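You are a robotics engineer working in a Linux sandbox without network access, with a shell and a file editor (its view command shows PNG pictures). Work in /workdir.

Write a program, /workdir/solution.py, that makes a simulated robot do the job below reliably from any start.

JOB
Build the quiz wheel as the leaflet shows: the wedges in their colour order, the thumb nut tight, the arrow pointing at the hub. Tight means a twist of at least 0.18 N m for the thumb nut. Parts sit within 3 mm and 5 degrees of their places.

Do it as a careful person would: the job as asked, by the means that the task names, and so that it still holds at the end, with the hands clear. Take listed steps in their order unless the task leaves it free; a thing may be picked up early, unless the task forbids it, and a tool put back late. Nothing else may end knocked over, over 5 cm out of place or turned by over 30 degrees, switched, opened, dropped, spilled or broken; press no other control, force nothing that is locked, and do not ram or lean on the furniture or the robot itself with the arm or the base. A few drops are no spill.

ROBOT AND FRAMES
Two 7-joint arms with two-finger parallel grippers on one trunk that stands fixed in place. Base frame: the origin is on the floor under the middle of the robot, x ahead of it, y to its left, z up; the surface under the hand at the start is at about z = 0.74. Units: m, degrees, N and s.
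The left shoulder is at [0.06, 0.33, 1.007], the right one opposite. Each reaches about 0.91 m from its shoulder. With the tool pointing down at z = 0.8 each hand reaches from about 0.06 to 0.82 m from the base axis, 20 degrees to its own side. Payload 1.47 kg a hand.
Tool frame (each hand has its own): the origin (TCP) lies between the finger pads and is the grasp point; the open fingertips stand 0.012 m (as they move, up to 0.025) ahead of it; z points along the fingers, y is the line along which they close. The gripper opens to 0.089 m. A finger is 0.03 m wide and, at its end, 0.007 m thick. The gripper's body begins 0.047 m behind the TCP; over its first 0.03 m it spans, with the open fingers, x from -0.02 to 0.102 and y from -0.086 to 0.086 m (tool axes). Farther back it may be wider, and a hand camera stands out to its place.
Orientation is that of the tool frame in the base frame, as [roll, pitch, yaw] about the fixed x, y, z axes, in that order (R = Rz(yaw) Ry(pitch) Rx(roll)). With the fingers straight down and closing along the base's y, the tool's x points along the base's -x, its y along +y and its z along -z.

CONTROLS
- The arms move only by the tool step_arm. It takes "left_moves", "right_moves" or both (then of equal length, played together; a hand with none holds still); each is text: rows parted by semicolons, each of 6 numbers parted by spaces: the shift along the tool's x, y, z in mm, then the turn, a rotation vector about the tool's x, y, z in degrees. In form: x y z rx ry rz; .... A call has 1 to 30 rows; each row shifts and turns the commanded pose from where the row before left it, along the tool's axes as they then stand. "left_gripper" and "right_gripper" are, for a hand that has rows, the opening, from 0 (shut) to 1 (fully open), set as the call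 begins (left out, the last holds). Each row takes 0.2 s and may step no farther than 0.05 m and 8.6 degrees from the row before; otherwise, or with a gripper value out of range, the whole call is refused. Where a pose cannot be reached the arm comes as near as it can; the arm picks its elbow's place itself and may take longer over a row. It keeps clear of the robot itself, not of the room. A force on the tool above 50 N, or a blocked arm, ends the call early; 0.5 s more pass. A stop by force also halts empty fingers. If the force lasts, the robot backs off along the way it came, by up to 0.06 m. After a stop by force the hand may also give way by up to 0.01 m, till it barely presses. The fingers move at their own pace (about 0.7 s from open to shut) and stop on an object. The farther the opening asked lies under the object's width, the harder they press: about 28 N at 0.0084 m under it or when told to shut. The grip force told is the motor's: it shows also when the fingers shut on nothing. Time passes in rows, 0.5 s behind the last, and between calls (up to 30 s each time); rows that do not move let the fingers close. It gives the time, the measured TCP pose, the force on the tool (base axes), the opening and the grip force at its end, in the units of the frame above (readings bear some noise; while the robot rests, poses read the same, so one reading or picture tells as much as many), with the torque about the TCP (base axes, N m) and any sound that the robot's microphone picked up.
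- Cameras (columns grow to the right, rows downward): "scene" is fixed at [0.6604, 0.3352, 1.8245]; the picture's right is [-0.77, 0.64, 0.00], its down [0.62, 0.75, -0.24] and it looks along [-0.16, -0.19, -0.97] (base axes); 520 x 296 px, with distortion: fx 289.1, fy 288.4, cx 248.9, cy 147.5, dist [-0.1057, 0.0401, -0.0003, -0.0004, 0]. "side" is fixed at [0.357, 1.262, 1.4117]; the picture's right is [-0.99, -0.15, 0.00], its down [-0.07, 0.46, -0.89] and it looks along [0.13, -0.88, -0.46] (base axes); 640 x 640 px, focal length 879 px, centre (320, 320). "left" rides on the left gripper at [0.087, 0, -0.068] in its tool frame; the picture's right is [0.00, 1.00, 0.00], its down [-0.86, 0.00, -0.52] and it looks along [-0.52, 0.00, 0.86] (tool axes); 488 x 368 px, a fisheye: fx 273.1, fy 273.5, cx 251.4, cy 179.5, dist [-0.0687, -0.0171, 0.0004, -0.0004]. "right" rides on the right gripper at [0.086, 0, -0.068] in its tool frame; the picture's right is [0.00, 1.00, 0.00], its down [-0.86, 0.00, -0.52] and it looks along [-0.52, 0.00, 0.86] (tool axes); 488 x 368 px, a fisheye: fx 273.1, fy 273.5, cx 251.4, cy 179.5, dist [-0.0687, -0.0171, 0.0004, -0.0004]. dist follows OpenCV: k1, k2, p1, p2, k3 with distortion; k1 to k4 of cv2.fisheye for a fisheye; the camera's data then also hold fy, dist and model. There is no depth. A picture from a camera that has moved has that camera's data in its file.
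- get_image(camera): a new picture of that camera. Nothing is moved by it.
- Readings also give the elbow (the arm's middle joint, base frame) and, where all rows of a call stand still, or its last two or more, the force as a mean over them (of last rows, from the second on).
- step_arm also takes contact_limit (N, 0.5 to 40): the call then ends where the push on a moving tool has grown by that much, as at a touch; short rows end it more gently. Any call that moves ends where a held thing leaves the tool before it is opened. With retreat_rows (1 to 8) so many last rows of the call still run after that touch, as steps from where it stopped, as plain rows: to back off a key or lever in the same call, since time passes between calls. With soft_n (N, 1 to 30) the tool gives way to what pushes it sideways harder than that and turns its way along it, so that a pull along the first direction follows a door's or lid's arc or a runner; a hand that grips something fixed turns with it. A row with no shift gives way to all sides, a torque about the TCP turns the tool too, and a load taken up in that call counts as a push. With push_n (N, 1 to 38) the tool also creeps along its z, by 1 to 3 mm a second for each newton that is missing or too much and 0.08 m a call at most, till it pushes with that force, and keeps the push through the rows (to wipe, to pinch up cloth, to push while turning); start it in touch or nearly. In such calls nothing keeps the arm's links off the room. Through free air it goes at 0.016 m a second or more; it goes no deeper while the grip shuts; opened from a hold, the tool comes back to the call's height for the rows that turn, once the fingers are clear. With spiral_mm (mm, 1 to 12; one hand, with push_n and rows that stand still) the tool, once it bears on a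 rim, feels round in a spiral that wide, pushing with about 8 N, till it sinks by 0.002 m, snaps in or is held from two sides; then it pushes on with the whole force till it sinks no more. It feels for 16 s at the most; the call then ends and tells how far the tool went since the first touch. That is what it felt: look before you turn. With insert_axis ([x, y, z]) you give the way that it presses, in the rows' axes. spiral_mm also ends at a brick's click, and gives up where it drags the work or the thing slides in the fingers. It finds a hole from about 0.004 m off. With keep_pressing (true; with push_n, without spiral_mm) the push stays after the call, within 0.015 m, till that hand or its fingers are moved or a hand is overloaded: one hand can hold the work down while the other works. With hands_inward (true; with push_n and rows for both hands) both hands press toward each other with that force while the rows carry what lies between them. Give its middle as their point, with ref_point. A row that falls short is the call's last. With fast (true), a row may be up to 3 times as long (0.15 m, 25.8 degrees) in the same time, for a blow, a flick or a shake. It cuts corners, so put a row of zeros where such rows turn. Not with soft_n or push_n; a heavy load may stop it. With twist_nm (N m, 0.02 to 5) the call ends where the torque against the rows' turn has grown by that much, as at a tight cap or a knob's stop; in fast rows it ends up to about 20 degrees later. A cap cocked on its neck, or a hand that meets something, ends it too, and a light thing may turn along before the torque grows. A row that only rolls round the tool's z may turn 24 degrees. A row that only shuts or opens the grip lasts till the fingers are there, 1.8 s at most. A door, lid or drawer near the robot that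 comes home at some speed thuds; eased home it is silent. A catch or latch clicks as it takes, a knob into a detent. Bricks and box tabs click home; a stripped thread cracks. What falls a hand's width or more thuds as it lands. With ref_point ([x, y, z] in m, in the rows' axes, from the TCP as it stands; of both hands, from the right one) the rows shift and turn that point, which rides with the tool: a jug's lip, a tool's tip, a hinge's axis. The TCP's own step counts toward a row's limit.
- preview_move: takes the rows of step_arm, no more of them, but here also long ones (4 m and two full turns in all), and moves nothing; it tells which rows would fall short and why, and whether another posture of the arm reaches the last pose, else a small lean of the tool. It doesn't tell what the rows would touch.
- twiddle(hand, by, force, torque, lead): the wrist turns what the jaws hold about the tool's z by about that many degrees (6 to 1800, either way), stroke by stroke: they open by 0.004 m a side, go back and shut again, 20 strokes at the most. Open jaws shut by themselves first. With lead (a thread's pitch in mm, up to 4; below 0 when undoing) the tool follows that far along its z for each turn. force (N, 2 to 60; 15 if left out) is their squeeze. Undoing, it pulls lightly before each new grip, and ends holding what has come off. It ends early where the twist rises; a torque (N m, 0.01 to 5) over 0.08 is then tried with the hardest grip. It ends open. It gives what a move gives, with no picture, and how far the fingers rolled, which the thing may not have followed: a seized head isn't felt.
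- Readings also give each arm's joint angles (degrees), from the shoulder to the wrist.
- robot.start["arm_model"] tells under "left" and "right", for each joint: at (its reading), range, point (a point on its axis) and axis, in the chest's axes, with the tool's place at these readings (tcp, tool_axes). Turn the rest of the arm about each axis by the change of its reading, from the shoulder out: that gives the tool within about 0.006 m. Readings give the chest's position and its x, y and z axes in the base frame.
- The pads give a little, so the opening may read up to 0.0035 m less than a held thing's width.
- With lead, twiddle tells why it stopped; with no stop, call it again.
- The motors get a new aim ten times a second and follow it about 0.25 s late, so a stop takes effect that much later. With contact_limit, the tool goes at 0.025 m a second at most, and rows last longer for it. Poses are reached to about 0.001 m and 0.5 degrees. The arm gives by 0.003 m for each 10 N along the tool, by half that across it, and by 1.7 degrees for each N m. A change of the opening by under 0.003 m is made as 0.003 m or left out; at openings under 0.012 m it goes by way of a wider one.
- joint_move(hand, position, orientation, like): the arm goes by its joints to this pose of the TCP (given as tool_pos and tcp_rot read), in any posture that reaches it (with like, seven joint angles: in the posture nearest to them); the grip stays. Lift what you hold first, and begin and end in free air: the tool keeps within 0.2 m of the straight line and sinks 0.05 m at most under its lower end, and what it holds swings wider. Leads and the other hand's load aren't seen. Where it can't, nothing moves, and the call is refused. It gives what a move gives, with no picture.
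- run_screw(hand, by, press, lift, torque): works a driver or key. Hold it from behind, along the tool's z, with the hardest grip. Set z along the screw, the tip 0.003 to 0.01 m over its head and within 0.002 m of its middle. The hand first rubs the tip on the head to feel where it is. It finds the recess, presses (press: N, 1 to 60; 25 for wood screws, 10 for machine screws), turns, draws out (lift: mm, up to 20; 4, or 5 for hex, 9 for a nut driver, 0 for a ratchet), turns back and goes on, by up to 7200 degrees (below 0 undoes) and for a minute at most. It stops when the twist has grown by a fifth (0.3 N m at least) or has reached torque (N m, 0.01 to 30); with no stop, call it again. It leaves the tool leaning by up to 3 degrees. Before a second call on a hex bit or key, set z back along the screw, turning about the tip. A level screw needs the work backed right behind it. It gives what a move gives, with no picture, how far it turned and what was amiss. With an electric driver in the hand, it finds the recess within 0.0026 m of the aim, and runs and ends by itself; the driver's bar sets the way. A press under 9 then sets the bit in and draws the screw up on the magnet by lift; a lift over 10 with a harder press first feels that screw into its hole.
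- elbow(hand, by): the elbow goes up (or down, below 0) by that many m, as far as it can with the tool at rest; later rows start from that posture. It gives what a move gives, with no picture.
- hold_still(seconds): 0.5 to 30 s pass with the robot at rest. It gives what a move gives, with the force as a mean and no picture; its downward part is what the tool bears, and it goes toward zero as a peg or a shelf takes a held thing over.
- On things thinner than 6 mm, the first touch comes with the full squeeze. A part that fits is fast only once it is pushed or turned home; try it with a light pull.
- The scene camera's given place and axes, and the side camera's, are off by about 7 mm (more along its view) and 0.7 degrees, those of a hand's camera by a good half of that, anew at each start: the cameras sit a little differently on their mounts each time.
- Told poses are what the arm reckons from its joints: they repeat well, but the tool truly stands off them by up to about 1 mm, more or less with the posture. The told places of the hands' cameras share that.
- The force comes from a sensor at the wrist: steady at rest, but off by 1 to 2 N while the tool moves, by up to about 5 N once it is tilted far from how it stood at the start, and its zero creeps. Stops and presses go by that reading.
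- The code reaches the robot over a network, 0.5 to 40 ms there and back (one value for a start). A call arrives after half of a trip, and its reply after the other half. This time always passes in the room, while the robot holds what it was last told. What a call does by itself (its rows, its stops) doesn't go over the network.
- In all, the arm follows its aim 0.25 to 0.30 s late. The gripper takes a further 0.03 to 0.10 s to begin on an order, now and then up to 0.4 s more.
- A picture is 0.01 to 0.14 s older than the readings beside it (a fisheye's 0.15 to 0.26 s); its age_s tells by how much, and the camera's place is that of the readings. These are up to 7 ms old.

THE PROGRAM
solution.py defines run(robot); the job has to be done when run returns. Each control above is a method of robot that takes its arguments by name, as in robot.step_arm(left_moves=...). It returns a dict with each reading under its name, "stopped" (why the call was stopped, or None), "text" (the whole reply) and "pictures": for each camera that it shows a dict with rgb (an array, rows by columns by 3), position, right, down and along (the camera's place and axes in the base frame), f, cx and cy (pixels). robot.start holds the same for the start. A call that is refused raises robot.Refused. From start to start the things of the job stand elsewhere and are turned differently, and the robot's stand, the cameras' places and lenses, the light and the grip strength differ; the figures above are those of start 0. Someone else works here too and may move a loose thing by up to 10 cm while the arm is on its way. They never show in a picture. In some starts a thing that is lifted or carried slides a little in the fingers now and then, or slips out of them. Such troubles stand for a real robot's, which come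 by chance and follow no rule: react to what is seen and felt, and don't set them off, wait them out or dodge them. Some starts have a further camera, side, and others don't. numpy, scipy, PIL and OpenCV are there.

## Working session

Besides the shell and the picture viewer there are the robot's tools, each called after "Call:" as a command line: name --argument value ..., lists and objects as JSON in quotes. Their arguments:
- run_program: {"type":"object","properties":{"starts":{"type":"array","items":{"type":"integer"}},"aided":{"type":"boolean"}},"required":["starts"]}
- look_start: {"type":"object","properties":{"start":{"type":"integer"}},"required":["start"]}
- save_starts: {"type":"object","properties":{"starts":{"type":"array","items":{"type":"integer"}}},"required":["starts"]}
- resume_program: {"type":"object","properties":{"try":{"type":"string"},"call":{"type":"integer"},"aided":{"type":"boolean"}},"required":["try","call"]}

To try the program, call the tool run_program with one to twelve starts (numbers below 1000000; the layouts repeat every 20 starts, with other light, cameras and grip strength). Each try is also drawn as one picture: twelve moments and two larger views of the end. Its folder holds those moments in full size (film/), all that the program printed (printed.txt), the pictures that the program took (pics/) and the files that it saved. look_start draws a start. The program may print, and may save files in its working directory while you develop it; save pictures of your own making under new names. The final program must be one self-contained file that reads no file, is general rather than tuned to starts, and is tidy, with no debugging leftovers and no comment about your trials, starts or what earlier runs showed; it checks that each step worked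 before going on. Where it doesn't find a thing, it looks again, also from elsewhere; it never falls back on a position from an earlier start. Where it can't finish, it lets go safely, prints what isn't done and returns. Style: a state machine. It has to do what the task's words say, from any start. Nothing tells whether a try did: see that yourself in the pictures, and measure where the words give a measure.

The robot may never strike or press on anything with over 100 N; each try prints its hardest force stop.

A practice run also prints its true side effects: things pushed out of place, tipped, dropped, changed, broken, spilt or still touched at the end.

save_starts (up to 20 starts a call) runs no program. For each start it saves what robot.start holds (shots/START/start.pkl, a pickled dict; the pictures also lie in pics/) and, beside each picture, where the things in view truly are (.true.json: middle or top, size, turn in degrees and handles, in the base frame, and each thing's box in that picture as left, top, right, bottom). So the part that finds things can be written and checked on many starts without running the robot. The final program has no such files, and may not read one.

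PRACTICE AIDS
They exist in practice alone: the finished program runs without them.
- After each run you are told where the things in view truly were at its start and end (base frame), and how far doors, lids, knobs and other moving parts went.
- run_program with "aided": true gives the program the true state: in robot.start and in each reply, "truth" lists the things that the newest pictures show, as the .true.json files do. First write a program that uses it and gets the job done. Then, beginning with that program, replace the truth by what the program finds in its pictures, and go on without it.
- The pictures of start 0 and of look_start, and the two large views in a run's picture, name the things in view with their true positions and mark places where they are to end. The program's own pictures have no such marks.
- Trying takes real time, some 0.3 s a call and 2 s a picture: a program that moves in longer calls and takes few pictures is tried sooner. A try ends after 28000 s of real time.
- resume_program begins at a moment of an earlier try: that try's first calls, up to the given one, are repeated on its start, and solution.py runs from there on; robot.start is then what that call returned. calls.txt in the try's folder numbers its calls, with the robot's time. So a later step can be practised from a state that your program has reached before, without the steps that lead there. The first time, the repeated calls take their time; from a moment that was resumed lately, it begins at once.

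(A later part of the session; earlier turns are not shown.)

```bash
cd /workdir && ls && wc -l src/* && cat build.sh && cat src/a_geom.py src/b_arm.py
```

```text
__pycache__
build.sh
data.py
dev_collect.py
dev_hook.py
dev_run.py
kin.py
lib.py
o9.txt
pics
runs
shots
solution.py
src
start0
t1.py
t10.py
t11.py
t2.py
t3.py
t4.py
t5.py
t6.py
t7.py
t8.py
t9.py
v
world.pkl
  151 src/a_geom.py
  195 src/b_arm.py
   94 src/c_view.py
  196 src/d_fit.py
   60 src/e_parts.py
  190 src/f_find.py
  104 src/g_plan.py
   78 src/h_bench.py
  254 src/i_skills.py
   87 src/j_job.py
 1409 total
#!/bin/sh
# build.sh [extra dev files]
cat src/[a-z]_*.py "$@" > solution.py && python3 -m py_compile solution.py && wc -l solution.py
import enum
import functools
import itertools

import cv2
import numpy as np
from scipy import ndimage
from scipy.spatial import cKDTree
from scipy.spatial.transform import Rotation

X, Y, Z = np.eye(3)


# ---------------------------------------------------------------- geometry

def unit(v):
    return v / np.maximum(np.linalg.norm(v, axis=-1, keepdims=True), 1e-12)


def spin(vector):
    """Rotation matrix of a rotation vector in radians."""
    return cv2.Rodrigues(np.asarray(vector, float))[0]


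def turn(axis, degrees):
    return spin(np.asarray(axis) * np.radians(degrees))


def spin_of(matrix):
    return Rotation.from_matrix(matrix).as_rotvec()


def align(a, b):
    """The least rotation that takes direction a to direction b."""
    normal = np.cross(a, b)
    if np.linalg.norm(normal) < 1e-9 and a @ b < 0:
        return turn(unit(np.cross(a, [0.36, 0.48, 0.8])), 180)
    return spin(unit(normal) * np.arctan2(np.linalg.norm(normal), a @ b))


def angle_between(a, b):
    return np.degrees(np.arctan2(np.linalg.norm(np.cross(a, b)), a @ b))


def heading(v):
    return np.degrees(np.arctan2(v[1], v[0]))


def along(degrees):
    return turn(Z, degrees)[:, 0]


def wrap(degrees, period=360):
    return (degrees + period / 2) % period - period / 2


def flat_distance(a, b):
    return np.linalg.norm((np.asarray(a) - np.asarray(b))[..., :2], axis=-1)


class Pose:
    """A rigid placement: position p, and axes as the columns of R."""

    def __init__(self, p=(0, 0, 0), R=np.eye(3)):
        self.p = np.array(p, float)
        self.R = np.array(R, float)

    def __matmul__(self, other):
        return Pose(self.p + self.R @ other.p, self.R @ other.R)

    def __call__(self, points):
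        return np.asarray(points) @ self.R.T + self.p

    def inverse(self):
        return Pose(-self.R.T @ self.p, self.R.T)

    def shifted(self, by):
        return Pose(self.p + by, self.R)

    def nudged(self, step):
        """Shifted by step[:3] and turned about its origin by step[3:], in the outer axes."""
        return Pose(self.p + step[:3], spin(step[3:6]) @ self.R)

    def toward(self, other, share):
        return Pose(self.p + share * (other.p - self.p),
                    self.R @ spin(share * spin_of(self.R.T @ other.R)))

    def gap(self, other):
        """Distance in metres and angle in degrees to another pose."""
        return (np.linalg.norm(self.p - other.p),
                np.degrees(np.linalg.norm(spin_of(self.R.T @ other.R))))

    @property
    def yaw(self):
        return heading(self.R[:, 0])

    @property
    def tilt(self):
        return angle_between(self.R[:, 2], Z)


def circle(radius, count=48):
    angles = np.arange(count) * 2 * np.pi / count
    return radius * np.c_[np.cos(angles), np.sin(angles)]


def rectangle(x0, x1, y0, y1):
    return np.array([[x0, y0], [x1, y0], [x1, y1], [x0, y1]])


class Prism:
    """A convex outline (anticlockwise) drawn out along z, with sample points on its edges."""

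    def __init__(self, outline, z0, z1, step=0.002, hole=False):
        outline = np.asarray(outline, float)
        n = len(outline)
        sides = np.roll(outline, -1, 0) - outline
        outward = unit(np.c_[sides[:, 1], -sides[:, 0], np.zeros(n)])
        self.hole, self.height = hole, z1 - z0
        self.normals = np.vstack([outward, Z, -Z])
        self.offsets = np.r_[(outward[:, :2] * outline).sum(1), z1, -z0]
        self.corners = np.vstack([np.c_[outline, np.full(n, z)] for z in (z0, z1)])
        rows = []
        for i in range(n):
            j = (i + 1) % n
            low, high = self.corners[i], self.corners[n + i]
            for a, b, faces in ((high, self.corners[n + j], (i, n)),
                                (low, self.corners[j], (i, n + 1)),
                                (low, high, (i, (i - 1) % n))):
                count = max(1, round(np.linalg.norm(b - a) / step))
                rows += [np.r_[a + (b - a) * (k + 0.5) / count, unit(b - a), faces]
                         for k in range(count)]
        rows = np.array(rows)
        self.points, self.tangents = rows[:, :3], rows[:, 3:6]
        self.faces = rows[:, 6:].astype(int)
        self.bulge = unit(self.normals[self.faces].sum(1))
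        self.on_top = self.faces[:, 1] == n
        self.upright = self.faces[:, 1] < n

    def entry(self, eye, points):
        """Where the rays from eye (0) through the points (1) enter; inf where they miss."""
        rate = (points - eye) @ self.normals.T
        rate[np.abs(rate) < 1e-12] = 1e-12
        t = (self.offsets - self.normals @ eye) / rate
        enter = np.where(rate < 0, t, 0).max(1)
        leave = np.where(rate > 0, t, np.inf).min(1)
        return np.where(enter < leave, enter, np.inf)

    def depth(self, points):
        """How far inside the points are; negative outside."""
        return (self.offsets - points @ self.normals.T).min(-1)


# ---------------------------------------------------------------- the arms

class Setback(Exception):
    """A step did not work out; the state machine may try it again."""


FULL_OPENING = 0.089
STILL = "0 0 0 0 0 0"
DOWN = np.diag([1.0, -1.0, -1.0])
CAMERA_PLACE = np.array([0.087, 0.0, -0.068])
LINE_OF_SIGHT = turn(Y, -24) @ Z        # clear of the fingers, near the picture's middle


def hand_axes(yaw, lean=0.0):
    """Fingers down with the camera toward yaw; lean swings the fingertips that way too."""
    return turn(Z, yaw) @ DOWN @ turn(Y, lean)


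class Rig:
    """The robot and its newest readings."""

    def __init__(self, robot):
        self.robot, self.reading = robot, robot.start

    def call(self, control, **arguments):
        try:
            self.reading = getattr(self.robot, control)(**arguments)
        except self.robot.Refused as refusal:
            raise Setback(f"{control} was refused: {refusal}") from refusal
        return self.reading.get("stopped") or ""


class Arm:
    """One arm: its kinematics, its moves and its camera."""

    def __init__(self, rig, hand):
        self.rig, self.hand, self.camera = rig, hand, Camera()
        start = rig.robot.start
        model = start["arm_model"][hand]
        chest = Pose(start["chest position"], np.array(start["chest axes"]).T)
        self.zero, self.limits = np.array(model["at"]), np.array(model["range"])
        self.pivots = chest(model["point"])
        self.axes = unit(np.array(model["axis"]) @ chest.R.T)
        self.zero_tool = chest @ Pose(model["tcp"], np.array(model["tool_axes"]).T)
        self.shoulder = self.pivots[0]
        self.side = np.sign(self.shoulder[1])
        self.resync()

    def read(self, name):
        return np.array(self.rig.reading[f"{self.hand}_{name}"], float)

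    @property
    def tool(self):
        axes = Rotation.from_euler("xyz", self.read("tcp_rot"), degrees=True).as_matrix()
        return Pose(self.read("tool_pos"), axes)

    @property
    def width(self):
        return float(self.read("grip_width"))

    def bearing(self, point):
        return heading(np.asarray(point) - self.shoulder)

    def forward(self, joints):
        link, pivots, axes = Pose(), [], []
        for pivot, axis, change in zip(self.pivots, self.axes, joints - self.zero):
            pivots.append(link(pivot))
            axes.append(link.R @ axis)
            rotation = turn(axis, change)
            link = link @ Pose(pivot - rotation @ pivot, rotation)
        return link @ self.zero_tool, np.array(pivots), np.array(axes)

    def posture(self, goal):
        """Elbow-up joint angles for a tool pose, or None if it is out of easy reach."""
        first = -self.side * self.bearing(goal.p)
        joints = np.array([first, 10, 5, 110, 0, 60, self.side * self.roll(goal)], float)
        low, high = self.limits.T.copy()
        low[3], low[6], high[6] = 32, -400, 400
        for count in range(60):
            tool, pivots, axes = self.forward(joints)
            error = np.r_[goal.p - tool.p, 0.3 * spin_of(goal.R @ tool.R.T)]
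            if np.linalg.norm(error) < 5e-4 and count > 5:
                joints[6] = wrap(joints[6])
                return joints if abs(joints[6]) < 155 and abs(joints[2]) < 75 else None
            jacobian = np.vstack([np.cross(axes, tool.p - pivots).T, 0.3 * axes.T])
            if joints[3] >= high[3] and count > 5:
                jacobian[:, 3] = 0
            inverse = jacobian.T @ np.linalg.inv(jacobian @ jacobian.T + 1e-4 * np.eye(6))
            step = np.degrees(inverse @ error)
            joints = np.clip(joints + step * min(1, 20 / np.abs(step).max()), low, high)
        return None

    def roll(self, pose):
        """How far the camera is turned from pointing away from the shoulder."""
        upright = align(pose.R[:, 2], -Z) @ pose.R
        return wrap(heading(upright[:, 0]) - self.bearing(pose.p))

    def line(self, start, goal, step):
        """Poses along a straight line, rolling the way round that the last joint allows."""
        leans = [spin_of(align(-Z, pose.R[:, 2])) for pose in (start, goal)]
        yaws = [self.bearing(pose.p) + self.roll(pose) for pose in (start, goal)]
        if start.gap(goal)[1] < 20:
            yaws[1] = yaws[0] + wrap(yaws[1] - yaws[0])
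        degrees = abs(yaws[1] - yaws[0]) + np.degrees(np.linalg.norm(leans[1] - leans[0]))
        count = int(max(1, np.ceil(start.gap(goal)[0] / step), np.ceil(degrees / 8)))
        return [Pose(start.p + s * (goal.p - start.p),
                     spin(leans[0] + s * (leans[1] - leans[0]))
                     @ hand_axes(yaws[0] + s * (yaws[1] - yaws[0])))
                for s in np.arange(1, count + 1) / count]

    def vantage(self, spot, distance, roll=0.0, lean=0.0):
        """A pose within reach from which the camera sees the spot from about that distance."""
        axes = hand_axes(self.bearing(spot) + roll, lean)
        pose = Pose(spot - axes @ (CAMERA_PLACE + distance * LINE_OF_SIGHT), axes)
        outward = along(self.bearing(spot)) * np.sign(0.45 - flat_distance(spot, self.shoulder))
        for shift in np.arange(0, 0.3, 0.02):
            if self.posture(pose.shifted(shift * outward)) is not None:
                return pose.shifted(shift * outward)
        raise Setback(f"the {self.hand} hand cannot look at {np.round(spot, 2)}")

    def resync(self):
        """Take the measured pose for the commanded one."""
        self.aim, self.samples = self.tool, 1

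    def step(self, rows, opening=None, **options):
        arguments = {f"{self.hand}_moves": ";".join(rows), **options}
        if opening is not None:
            arguments[f"{self.hand}_gripper"] = float(np.clip(opening / FULL_OPENING, 0, 1))
        return self.rig.call("step_arm", **arguments)

    def follow(self, poses, opening=None, **options):
        """Go through the poses. Gives the reason if the robot stopped on the way."""
        for first in range(0, len(poses), 28):
            rows = []
            for pose in poses[first:first + 28]:
                move = self.aim.inverse() @ pose
                rows.append(" ".join(f"{value:.4f}" for value in
                                     np.r_[move.p * 1000, np.degrees(spin_of(move.R))]))
                self.aim = pose
            stopped = self.step(rows + [STILL], opening, **options)
            distance, angle = self.aim.gap(self.tool)
            if stopped or distance > 0.004 or angle > 2.5:
                self.resync()
                return stopped or "the arm fell short"
            if np.linalg.norm(self.read("force")) < 4:
                self.samples = min(self.samples + 1, 5)
                self.aim = self.aim.toward(self.tool, 1 / self.samples)
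        return ""

    def go(self, *goals, opening=None, step=0.035):
        """Move through free air, by straight lines from goal to goal."""
        poses = [self.aim]
        for goal in goals:
            if goal is goals[-1] or max(poses[-1].gap(goal)) > 1e-5:
                poses += self.line(poses[-1], goal, step)
        stopped = self.follow(poses[1:], opening)
        if stopped:
            raise Setback(f"{self.hand} hand: {stopped}")

    def settle(self, goal):
        """Go to a nearby pose, and make up for what the arm lands off it."""
        self.go(goal, step=0.01)
        for _ in range(2):
            if flat_distance(self.tool.p, goal.p) > 0.0003:
                self.go(self.aim.shifted((goal.p - self.tool.p) * [1, 1, 0]))

    def feel(self, goal, force, step=0.0015):
        """Move slowly toward goal till the hand meets something; tells whether it did."""
        return bool(self.follow(self.line(self.aim, goal, step), contact_limit=force))

    def set_opening(self, opening):
        self.step([STILL] * 3, opening)

    def raise_elbow(self):
        joints = self.read("joint angles")
        if abs(joints[2]) > 20 and flat_distance(self.tool.p, self.shoulder) > 0.25:
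            self.rig.call("elbow", hand=self.hand, by=0.2)
            self.resync()

    def swing_to(self, goal):
        """Go by the joints, high above the table, into the elbow-up posture."""
        orientation = Rotation.from_matrix(goal.R).as_euler("xyz", degrees=True)
        stopped = self.rig.call("joint_move", hand=self.hand, position=goal.p.tolist(),
                                orientation=orientation.tolist(),
                                like=self.posture(goal).tolist())
        self.resync()
        if stopped:
            raise Setback(f"{self.hand} arm: {stopped}")

    def look(self):
        self.rig.call("hold_still", seconds=0.5)
        picture = self.rig.robot.get_image(camera=self.hand)["pictures"][self.hand]
        return View(picture, self.camera, self.tool, self.width)
```

```bash
cd /workdir && cat src/c_view.py src/d_fit.py src/e_parts.py
```

```text
# ---------------------------------------------------------------- pictures

class Camera:
    """What is learned about a hand camera: the error of its mount and its colour cast."""

    def __init__(self):
        self.error = np.zeros(6)
        self.gain = np.ones(3)


def finger_tip(width):
    """How far the fingertips stand ahead of the TCP at this opening."""
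    return np.sqrt(0.055 ** 2 - (width / 2 - 0.009) ** 2) - 0.030


def finger_blocks(width):
    """The room that fingers and gripper body take up in the hand camera's picture."""
    inner, tip = width / 2, finger_tip(width)
    spans = [(0.0165, inner - 0.0005, inner + 0.009, tip + 0.0015),
             (0.0185, inner - 0.0005, inner + 0.018, tip - 0.019),
             (0.021, max(inner - 0.02, 0.0), inner + 0.04, tip - 0.048)]
    blocks = [Prism(rectangle(-x, x, *sorted((side * y0, side * y1))), -0.1, z, step=1)
              for x, y0, y1, z in spans for side in (-1, 1)]
    return blocks + [Prism(rectangle(-0.04, 0.04, -0.06, 0.06), -0.1, -0.046, step=1)]


class View:
    """One picture of a fisheye hand camera, with the hand's pose and opening."""

    def __init__(self, picture, camera, tool, width):
        self.camera, self.tool = camera, tool
        self.raw = picture["rgb"].astype(np.float32)
        axes = np.c_[picture["right"], picture["down"], picture["along"]]
        self.told = Pose(picture["position"], Rotation.from_matrix(axes).as_matrix())
        self.focal = np.array([picture["f"], picture.get("fy", picture["f"])])
        self.centre = np.array([picture["cx"], picture["cy"]])
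        self.dist = np.r_[np.asarray(picture["dist"], float)[3::-1], 1.0]
        self.fingers = finger_blocks(width)
        self.maps = {}

    @property
    def pose(self):
        return self.told @ Pose().nudged(self.camera.error)

    def project(self, points, pose=None):
        pose = pose or self.pose
        local = (np.asarray(points) - pose.p) @ pose.R
        radius = np.maximum(np.hypot(local[..., 0], local[..., 1]), 1e-9)
        theta = np.minimum(np.arctan2(radius, local[..., 2]), 1.5)
        bent = theta * np.polyval(self.dist, theta ** 2)
        return local[..., :2] * (bent / radius)[..., None] * self.focal + self.centre

    def rays(self, pixels):
        offset = (np.asarray(pixels, float) - self.centre) / self.focal
        table = np.linspace(0, 1.4, 400)
        theta = np.interp(np.linalg.norm(offset, axis=-1),
                          table * np.polyval(self.dist, table ** 2), table)[..., None]
        return np.concatenate([unit(offset) * np.sin(theta), np.cos(theta)], -1) @ self.pose.R.T

    def on_plane(self, pixels, height):
        rays, eye = self.rays(pixels), self.pose.p
        return eye + rays * (height - eye[2]) / np.minimum(rays[..., 2:], -1e-3)

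    def sees(self, points, margin=4):
        """Which points lie in the picture and are not behind the hand itself."""
        pixels = self.project(points)
        size = np.array(self.raw.shape[1::-1])
        good = ((pixels > margin) & (pixels < size - 1 - margin)).all(1)
        good &= np.linalg.norm((pixels - self.centre) / self.focal, axis=1) < 0.86
        to_tool = self.tool.inverse()
        eye, local = to_tool(self.pose.p), to_tool(points)
        for block in self.fingers:
            good &= block.entry(eye, local) > 1
        return good

    def map(self, name):
        """The white-balanced picture ("rgb"), or how much each pixel shows a named colour."""
        if name not in self.maps:
            if name == "rgb":
                self.maps[name] = self.raw * self.camera.gain.astype(np.float32)
            else:
                self.maps[name] = colour_score(self.map("rgb"), name)
        return self.maps[name]

    def sample(self, name, pixels):
        image = self.map(name)
        pixels = np.asarray(pixels, np.float32)
        if pixels.size == 0:
            return np.zeros(pixels.shape[:-1] + image.shape[2:], np.float32)
        grid = pixels if pixels.ndim == 3 else pixels[None]
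        values = cv2.remap(image, grid, None, cv2.INTER_LINEAR, borderMode=cv2.BORDER_REPLICATE)
        return values if pixels.ndim == 3 else values[0]


# ---------------------------------------------------------------- fitting shapes to pictures

# Hue, the hue's half width, and the saturations between which a colour fades in.
COLOURS = {"red": (358, 13, 0.35, 0.6), "yellow": (47, 8, 0.6, 0.8), "green": (130, 35, 0.25, 0.5),
           "blue": (224, 22, 0.3, 0.55), "wood": (36, 14, 0.1, 0.25)}


def ramp(value, low, high):
    return np.clip((value - low) / (high - low), 0, 1)


def colour_score(rgb, name):
    """From 0 to 1, how well each pixel shows the named colour."""
    hsv = cv2.cvtColor(cv2.GaussianBlur(rgb, (0, 0), 0.6), cv2.COLOR_RGB2HSV)
    hue, saturation, value = np.moveaxis(hsv, -1, 0)
    if name == "black":
        score = ramp(value, 85, 55) * ramp(saturation * value, 28, 16)
    elif name == "pale":
        score = ramp(value, 35, 60) * ramp(saturation, 0.28, 0.16)
    elif name == "orange":
        score = (ramp(saturation * (1 - hue / 60), 0.33, 0.42) * ramp(hue, 9, 14)
                 * ramp(value, 15, 35))
    else:
        middle, spread, low, high = COLOURS[name]
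        score = (ramp(np.abs(wrap(hue - middle)), spread + 3, spread - 3)
                 * ramp(saturation, low, high) * ramp(value, 15, 35))
    return score.astype(np.float32)


class Shape:
    """A part as prisms. Its colour helps to tell its edges from others: by "outline" only
    those against the background count, by "top" those of its top faces, by "all" both."""

    def __init__(self, prisms, colour, edges, caps=()):
        self.prisms, self.colour, self.edges = prisms, colour, edges
        self.solids = [prism for prism in prisms if not prism.hole] + list(caps)
        self.cloud = np.vstack([part for solid in self.solids
                                for part in (solid.corners, solid.points[~solid.upright])])

    def entry(self, pose, eye, points):
        back = pose.inverse()
        return np.min([solid.entry(back(eye), back(points)) for solid in self.solids], 0)

    def corners(self, pose):
        return pose(np.vstack([solid.corners for solid in self.solids]))

    def contour(self, pose, view, others=()):
        """Visible edge points in the shape's own frame, with their pixels and outward normals."""
        eye = pose.inverse()(view.pose.p)
        found = []
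        for prism in self.prisms:
            ahead = (prism.normals @ eye - prism.offsets)[prism.faces]
            facing = ahead > 0
            outline = facing.sum(1) == 1
            sight = np.linalg.norm(prism.points - eye, axis=1)
            side_pixels = view.focal[0] * prism.height * ahead[:, 0] / sight ** 2
            rim = prism.on_top & facing[:, 1]
            if prism.hole:
                keep = rim
            elif self.edges == "outline":
                keep = outline
            else:
                keep = rim & ((side_pixels < 0.4) | (side_pixels > 4))
                if self.edges == "all":
                    keep |= outline & ~rim & (side_pixels > 0.4) | outline & prism.upright
            points, tangents = prism.points[keep], prism.tangents[keep]
            across = unit(np.cross(tangents, points - eye))
            side = np.where(outline[:, None], prism.bulge, prism.normals[prism.faces[:, 0]])
            if prism.hole:
                side = -prism.normals[prism.faces[:, 0]]
            across *= np.where((across * side[keep]).sum(1) < 0, -1, 1)[:, None]
            free = np.ones(len(points), bool)
            for solid in self.solids:
                if solid is not prism and not prism.hole:
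                    limit = np.inf if self.edges == "outline" else 0.995
                    for shift in (-0.0012, 0.0012):
                        free &= solid.entry(eye, points + shift * across) >= limit
            found.append(np.c_[points, tangents, across][free])
        found = np.vstack(found)
        world = pose(found[:, :3])
        if len(found):
            free = view.sees(world)
            for shape, where in others:
                free &= shape.entry(where, view.pose.p, world) > 0.995
            found, world = found[free], world[free]
        pixels = view.project(world)
        tangent = view.project(world + 1e-4 * found[:, 3:6] @ pose.R.T) - pixels
        across = view.project(world + 1e-4 * found[:, 6:9] @ pose.R.T) - pixels
        normals = unit(tangent[:, ::-1] * [1, -1])
        normals *= np.sign((normals * across).sum(1))[:, None]
        return found[:, :3], pixels, normals


def find_edges(view, shape, pixels, normals, reach):
    """Offset of the likeliest edge along each normal, in pixels, and how clear it is."""
    steps = np.arange(-reach - 3, reach + 3.1, 0.5)
    lines = pixels[:, None] + steps[None, :, None] * normals[:, None]
    aside = normals[:, None, ::-1] * [1, -1]
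    profile = sum(view.sample("rgb", lines + k * aside) for k in (-1, 0, 1)) / 3
    slope = ndimage.gaussian_filter1d(profile, 1.4, axis=1, order=1) * 2
    level = ndimage.gaussian_filter1d(profile.max(2), 3, axis=1)
    strength = np.linalg.norm(slope, axis=2) * np.sqrt(120 / (level + 20))
    colour = view.sample(shape.colour, lines)
    inside, outside = colour[:, 2:-10], colour[:, 10:-2]
    if shape.edges == "outline":
        gate = np.maximum(inside, colour[:, :-12]) * (1 - np.minimum(outside, colour[:, 12:]))
    else:
        gate = inside * (1 - 0.5 * outside)
    middle, before, after = strength[:, 6:-6], strength[:, 5:-7], strength[:, 7:-5]
    clearness = (middle >= before) * (middle > after) * gate * np.sqrt(middle)
    best = np.argmax(clearness * np.exp(-0.5 * (steps[6:-6] / reach) ** 2), 1)
    pick = np.arange(len(pixels)), best
    bend = np.minimum(before[pick] - 2 * middle[pick] + after[pick], -1e-6)
    offset = steps[6:-6][best] + np.clip(0.25 * (before[pick] - after[pick]) / bend, -0.25, 0.25)
    return offset, ramp(clearness[pick], 0.7, 2.0)


class Fit:
    """A fitted pose, and the share of the shape's visible edges that the pictures bear out."""

    def __init__(self, pose, support, count):
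        self.pose, self.support, self.count = pose, support, count


def match_edges(shape, pose, views, reach, others):
    matches = []
    for view in views:
        points, pixels, normals = shape.contour(pose, view, others)
        if len(points):
            offset, weight = find_edges(view, shape, pixels, normals, reach)
            matches.append((view, points, pixels + offset[:, None] * normals, normals, weight))
    return matches


def solve(residuals, weights, start, prior, spread, scale):
    """Robust Gauss-Newton steps on residuals(x), with x drawn toward prior by spread."""
    x = np.array(start, float)
    base = residuals(x)
    jacobian = np.stack([(residuals(x + 1e-6 * e) - base) / 1e-6 for e in np.eye(len(x))], 1)
    stiffness = 1 / np.asarray(spread, float) ** 2
    step = np.zeros(len(x))
    for _ in range(5):
        w = weights / (1 + ((base + jacobian @ step) / scale) ** 2) ** 2 / max(scale, 1) ** 2
        step = -np.linalg.solve(jacobian.T @ (w[:, None] * jacobian) + np.diag(stiffness),
                                jacobian.T @ (w * base) + stiffness * (x - prior))
    return x + step


def fit_shape(shape, guess, views, spread, reaches=(8, 5, 3, 2, 2), others=(), axes=np.eye(3)):
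    """Move a shape from guess till its edges meet those in the views. spread holds how far
    it may be off: metres along the three axes, then degrees about them."""
    spread = np.r_[spread[:3], np.radians(spread[3:]), 0.15]
    x = np.zeros(7)

    def placed(v):
        return guess.nudged(np.r_[axes @ v[:3], axes @ v[3:6]])

    for reach in reaches:
        matches = match_edges(shape, placed(x), views, reach, others)
        if not matches:
            return Fit(guess, 0.0, 0)

        def residuals(v):
            pose = placed(v)
            return np.concatenate([((view.project(pose(points)) - seen) * normals).sum(1) + v[6]
                                   for view, points, seen, normals, _ in matches])

        weights = np.concatenate([match[4] for match in matches])
        x = solve(residuals, weights, x, np.zeros(7), spread, reach / 2)
    near = weights * ramp(np.abs(residuals(x)), 1.4, 0.7)
    return Fit(placed(x), near.mean(), len(near))


def calibrate(camera, views, shape, guess):
    """Find the camera's mount error together with the pose of a level shape that stands
    still in all the views. Gives that pose and its support."""
    spread = np.r_[[0.004] * 3, [0.008] * 3, 0.02, 0.02, 0.01, 0.2, 0.2]
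    x = np.r_[camera.error, np.zeros(5)]

    def placed(v):
        return guess.nudged(np.r_[v[6:9], 0, 0, v[9]])

    def residuals(v):
        mount, pose = Pose().nudged(v[:6]), placed(v)
        return np.concatenate([
            ((view.project(pose(points), view.told @ mount) - seen) * normals).sum(1) + v[10]
            for view, points, seen, normals, _ in matches])

    for reach in (14, 10, 7, 5, 3, 2, 2):
        matches = match_edges(shape, placed(x), views, reach, ())
        weights = np.concatenate([match[4] for match in matches])
        x = solve(residuals, weights, x, np.zeros(len(x)), spread, reach / 2)
        camera.error = x[:6]
    return placed(x), (weights * ramp(np.abs(residuals(x)), 1.4, 0.7)).mean()


# ---------------------------------------------------------------- the parts

def ring(radius, bore, height, colour, edges):
    """A ring whose origin is the middle of its underside."""
    return Shape([Prism(circle(radius, 40), 0, height), Prism(circle(bore, 20), 0, height, hole=True)],
                 colour, edges)


def wedge_outline():
    inner, outer, gap, half = 0.021, 0.095, 0.00038, np.radians(22.5)
    arc = np.linspace(-1, 1, 9) * (half - np.arcsin(gap / outer))
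    y = inner * np.tan(half) - gap / np.cos(half)
    outline = np.vstack([[inner, -y], outer * np.c_[np.cos(arc), np.sin(arc)], [inner, y]])
    return outline - [KNOB_RADIUS, 0]


WEDGE_ORDER = ("green", "red", "yellow", "blue") * 2    # anticlockwise, from the arrow's left

BASE_HEIGHT = 0.022
SHOULDER_HEIGHT, STUD_HEIGHT = 0.0425, 0.0615           # of the axle, above the base
SOCKET_DISTANCE, SOCKET_DEPTH = 0.122, 0.016
BOARD_HEIGHT = 0.012
COLLAR_HEIGHT, DISC_HEIGHT, NUT_HEIGHT = 0.012, 0.009, 0.016
DISH_FLOOR, DISH_RIM, HUB_HEIGHT = 0.004, 0.012, 0.030
KNOB_RADIUS = 0.0495                                    # from the axle to a seated wedge's knob
WEDGE_HEIGHT, KNOB_HEIGHT = 0.010, 0.026
HEAD_BOTTOM, ARROW_HEIGHT = 0.062, 0.074

# The base's origin is at the axle's foot, with x toward the socket.
BASE_OUTLINE = rectangle(-0.115, 0.145, -0.085, 0.085)
BASE = Shape([Prism(BASE_OUTLINE, -BASE_HEIGHT, 0, step=0.004),
              Prism(rectangle(-0.006, 0.006, -0.006, 0.006) + [SOCKET_DISTANCE, 0], -0.01, 0,
                    hole=True)],
             "wood", "top", caps=[Prism(circle(0.007, 12), 0, STUD_HEIGHT)])
# The parts board's origin is the middle of its top; its pegs and holder stand along -x.
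BOARD_OUTLINE = rectangle(-0.150, 0.150, -0.152, 0.152)
BOARD = Shape([Prism(BOARD_OUTLINE, -BOARD_HEIGHT, 0, step=0.006)], "wood", "top")
PEGS = Shape([Prism(circle(0.003, 8) + [-0.118, y], 0, 0.006) for y in (0.110, 0.040, -0.030)],
             "wood", "top")
HOLDER_PLACE = Pose([-0.118, -0.115, 0.024])
HOLDER = Shape([Prism(rectangle(-0.014, 0.014, -0.014, 0.014), -0.024, 0),
                Prism(rectangle(-0.0063, 0.0063, -0.0063, 0.0063), -0.02, 0, hole=True)], "wood", "top")
# The leaflet's origin is the middle of its lower edge, with x up its face.
LEAFLET = Shape([Prism(rectangle(0, 0.32, -0.3, 0.3), -0.1, 0, step=0.02)], None, None)
COLLAR = ring(0.015, 0.0072, COLLAR_HEIGHT, "pale", "top")
DISC = ring(0.0229, 0.0046, DISC_HEIGHT, "pale", "top")
NUT = Shape([Prism(circle(0.0157, 40), 0.004, NUT_HEIGHT),
             Prism(circle(0.004, 16), 0, NUT_HEIGHT, hole=True)], "orange", "all")
DISH = Shape([Prism(circle(0.0998, 120), 0, DISH_RIM, step=0.005)], "black", "outline",
             caps=[Prism(circle(0.020, 20), 0, HUB_HEIGHT)])
# A wedge's origin is under its knob, with x toward its rim.
WEDGES = {colour: Shape([Prism(wedge_outline(), 0, WEDGE_HEIGHT, step=0.0025)], colour, "outline",
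                        caps=[Prism(circle(0.0068, 12), WEDGE_HEIGHT, KNOB_HEIGHT)])
          for colour in WEDGE_ORDER}
# The arrow's origin is the foot of its post, with x toward its point.
HEAD_OUTLINE = np.array([[-8, -14], [6, -14], [42, 0], [6, 14], [-8, 14]]) / 1000
ARROW = Shape([Prism(rectangle(-0.006, 0.006, -0.006, 0.006), 0, HEAD_BOTTOM),
               Prism(HEAD_OUTLINE, HEAD_BOTTOM, ARROW_HEIGHT)], "orange", "outline")
```

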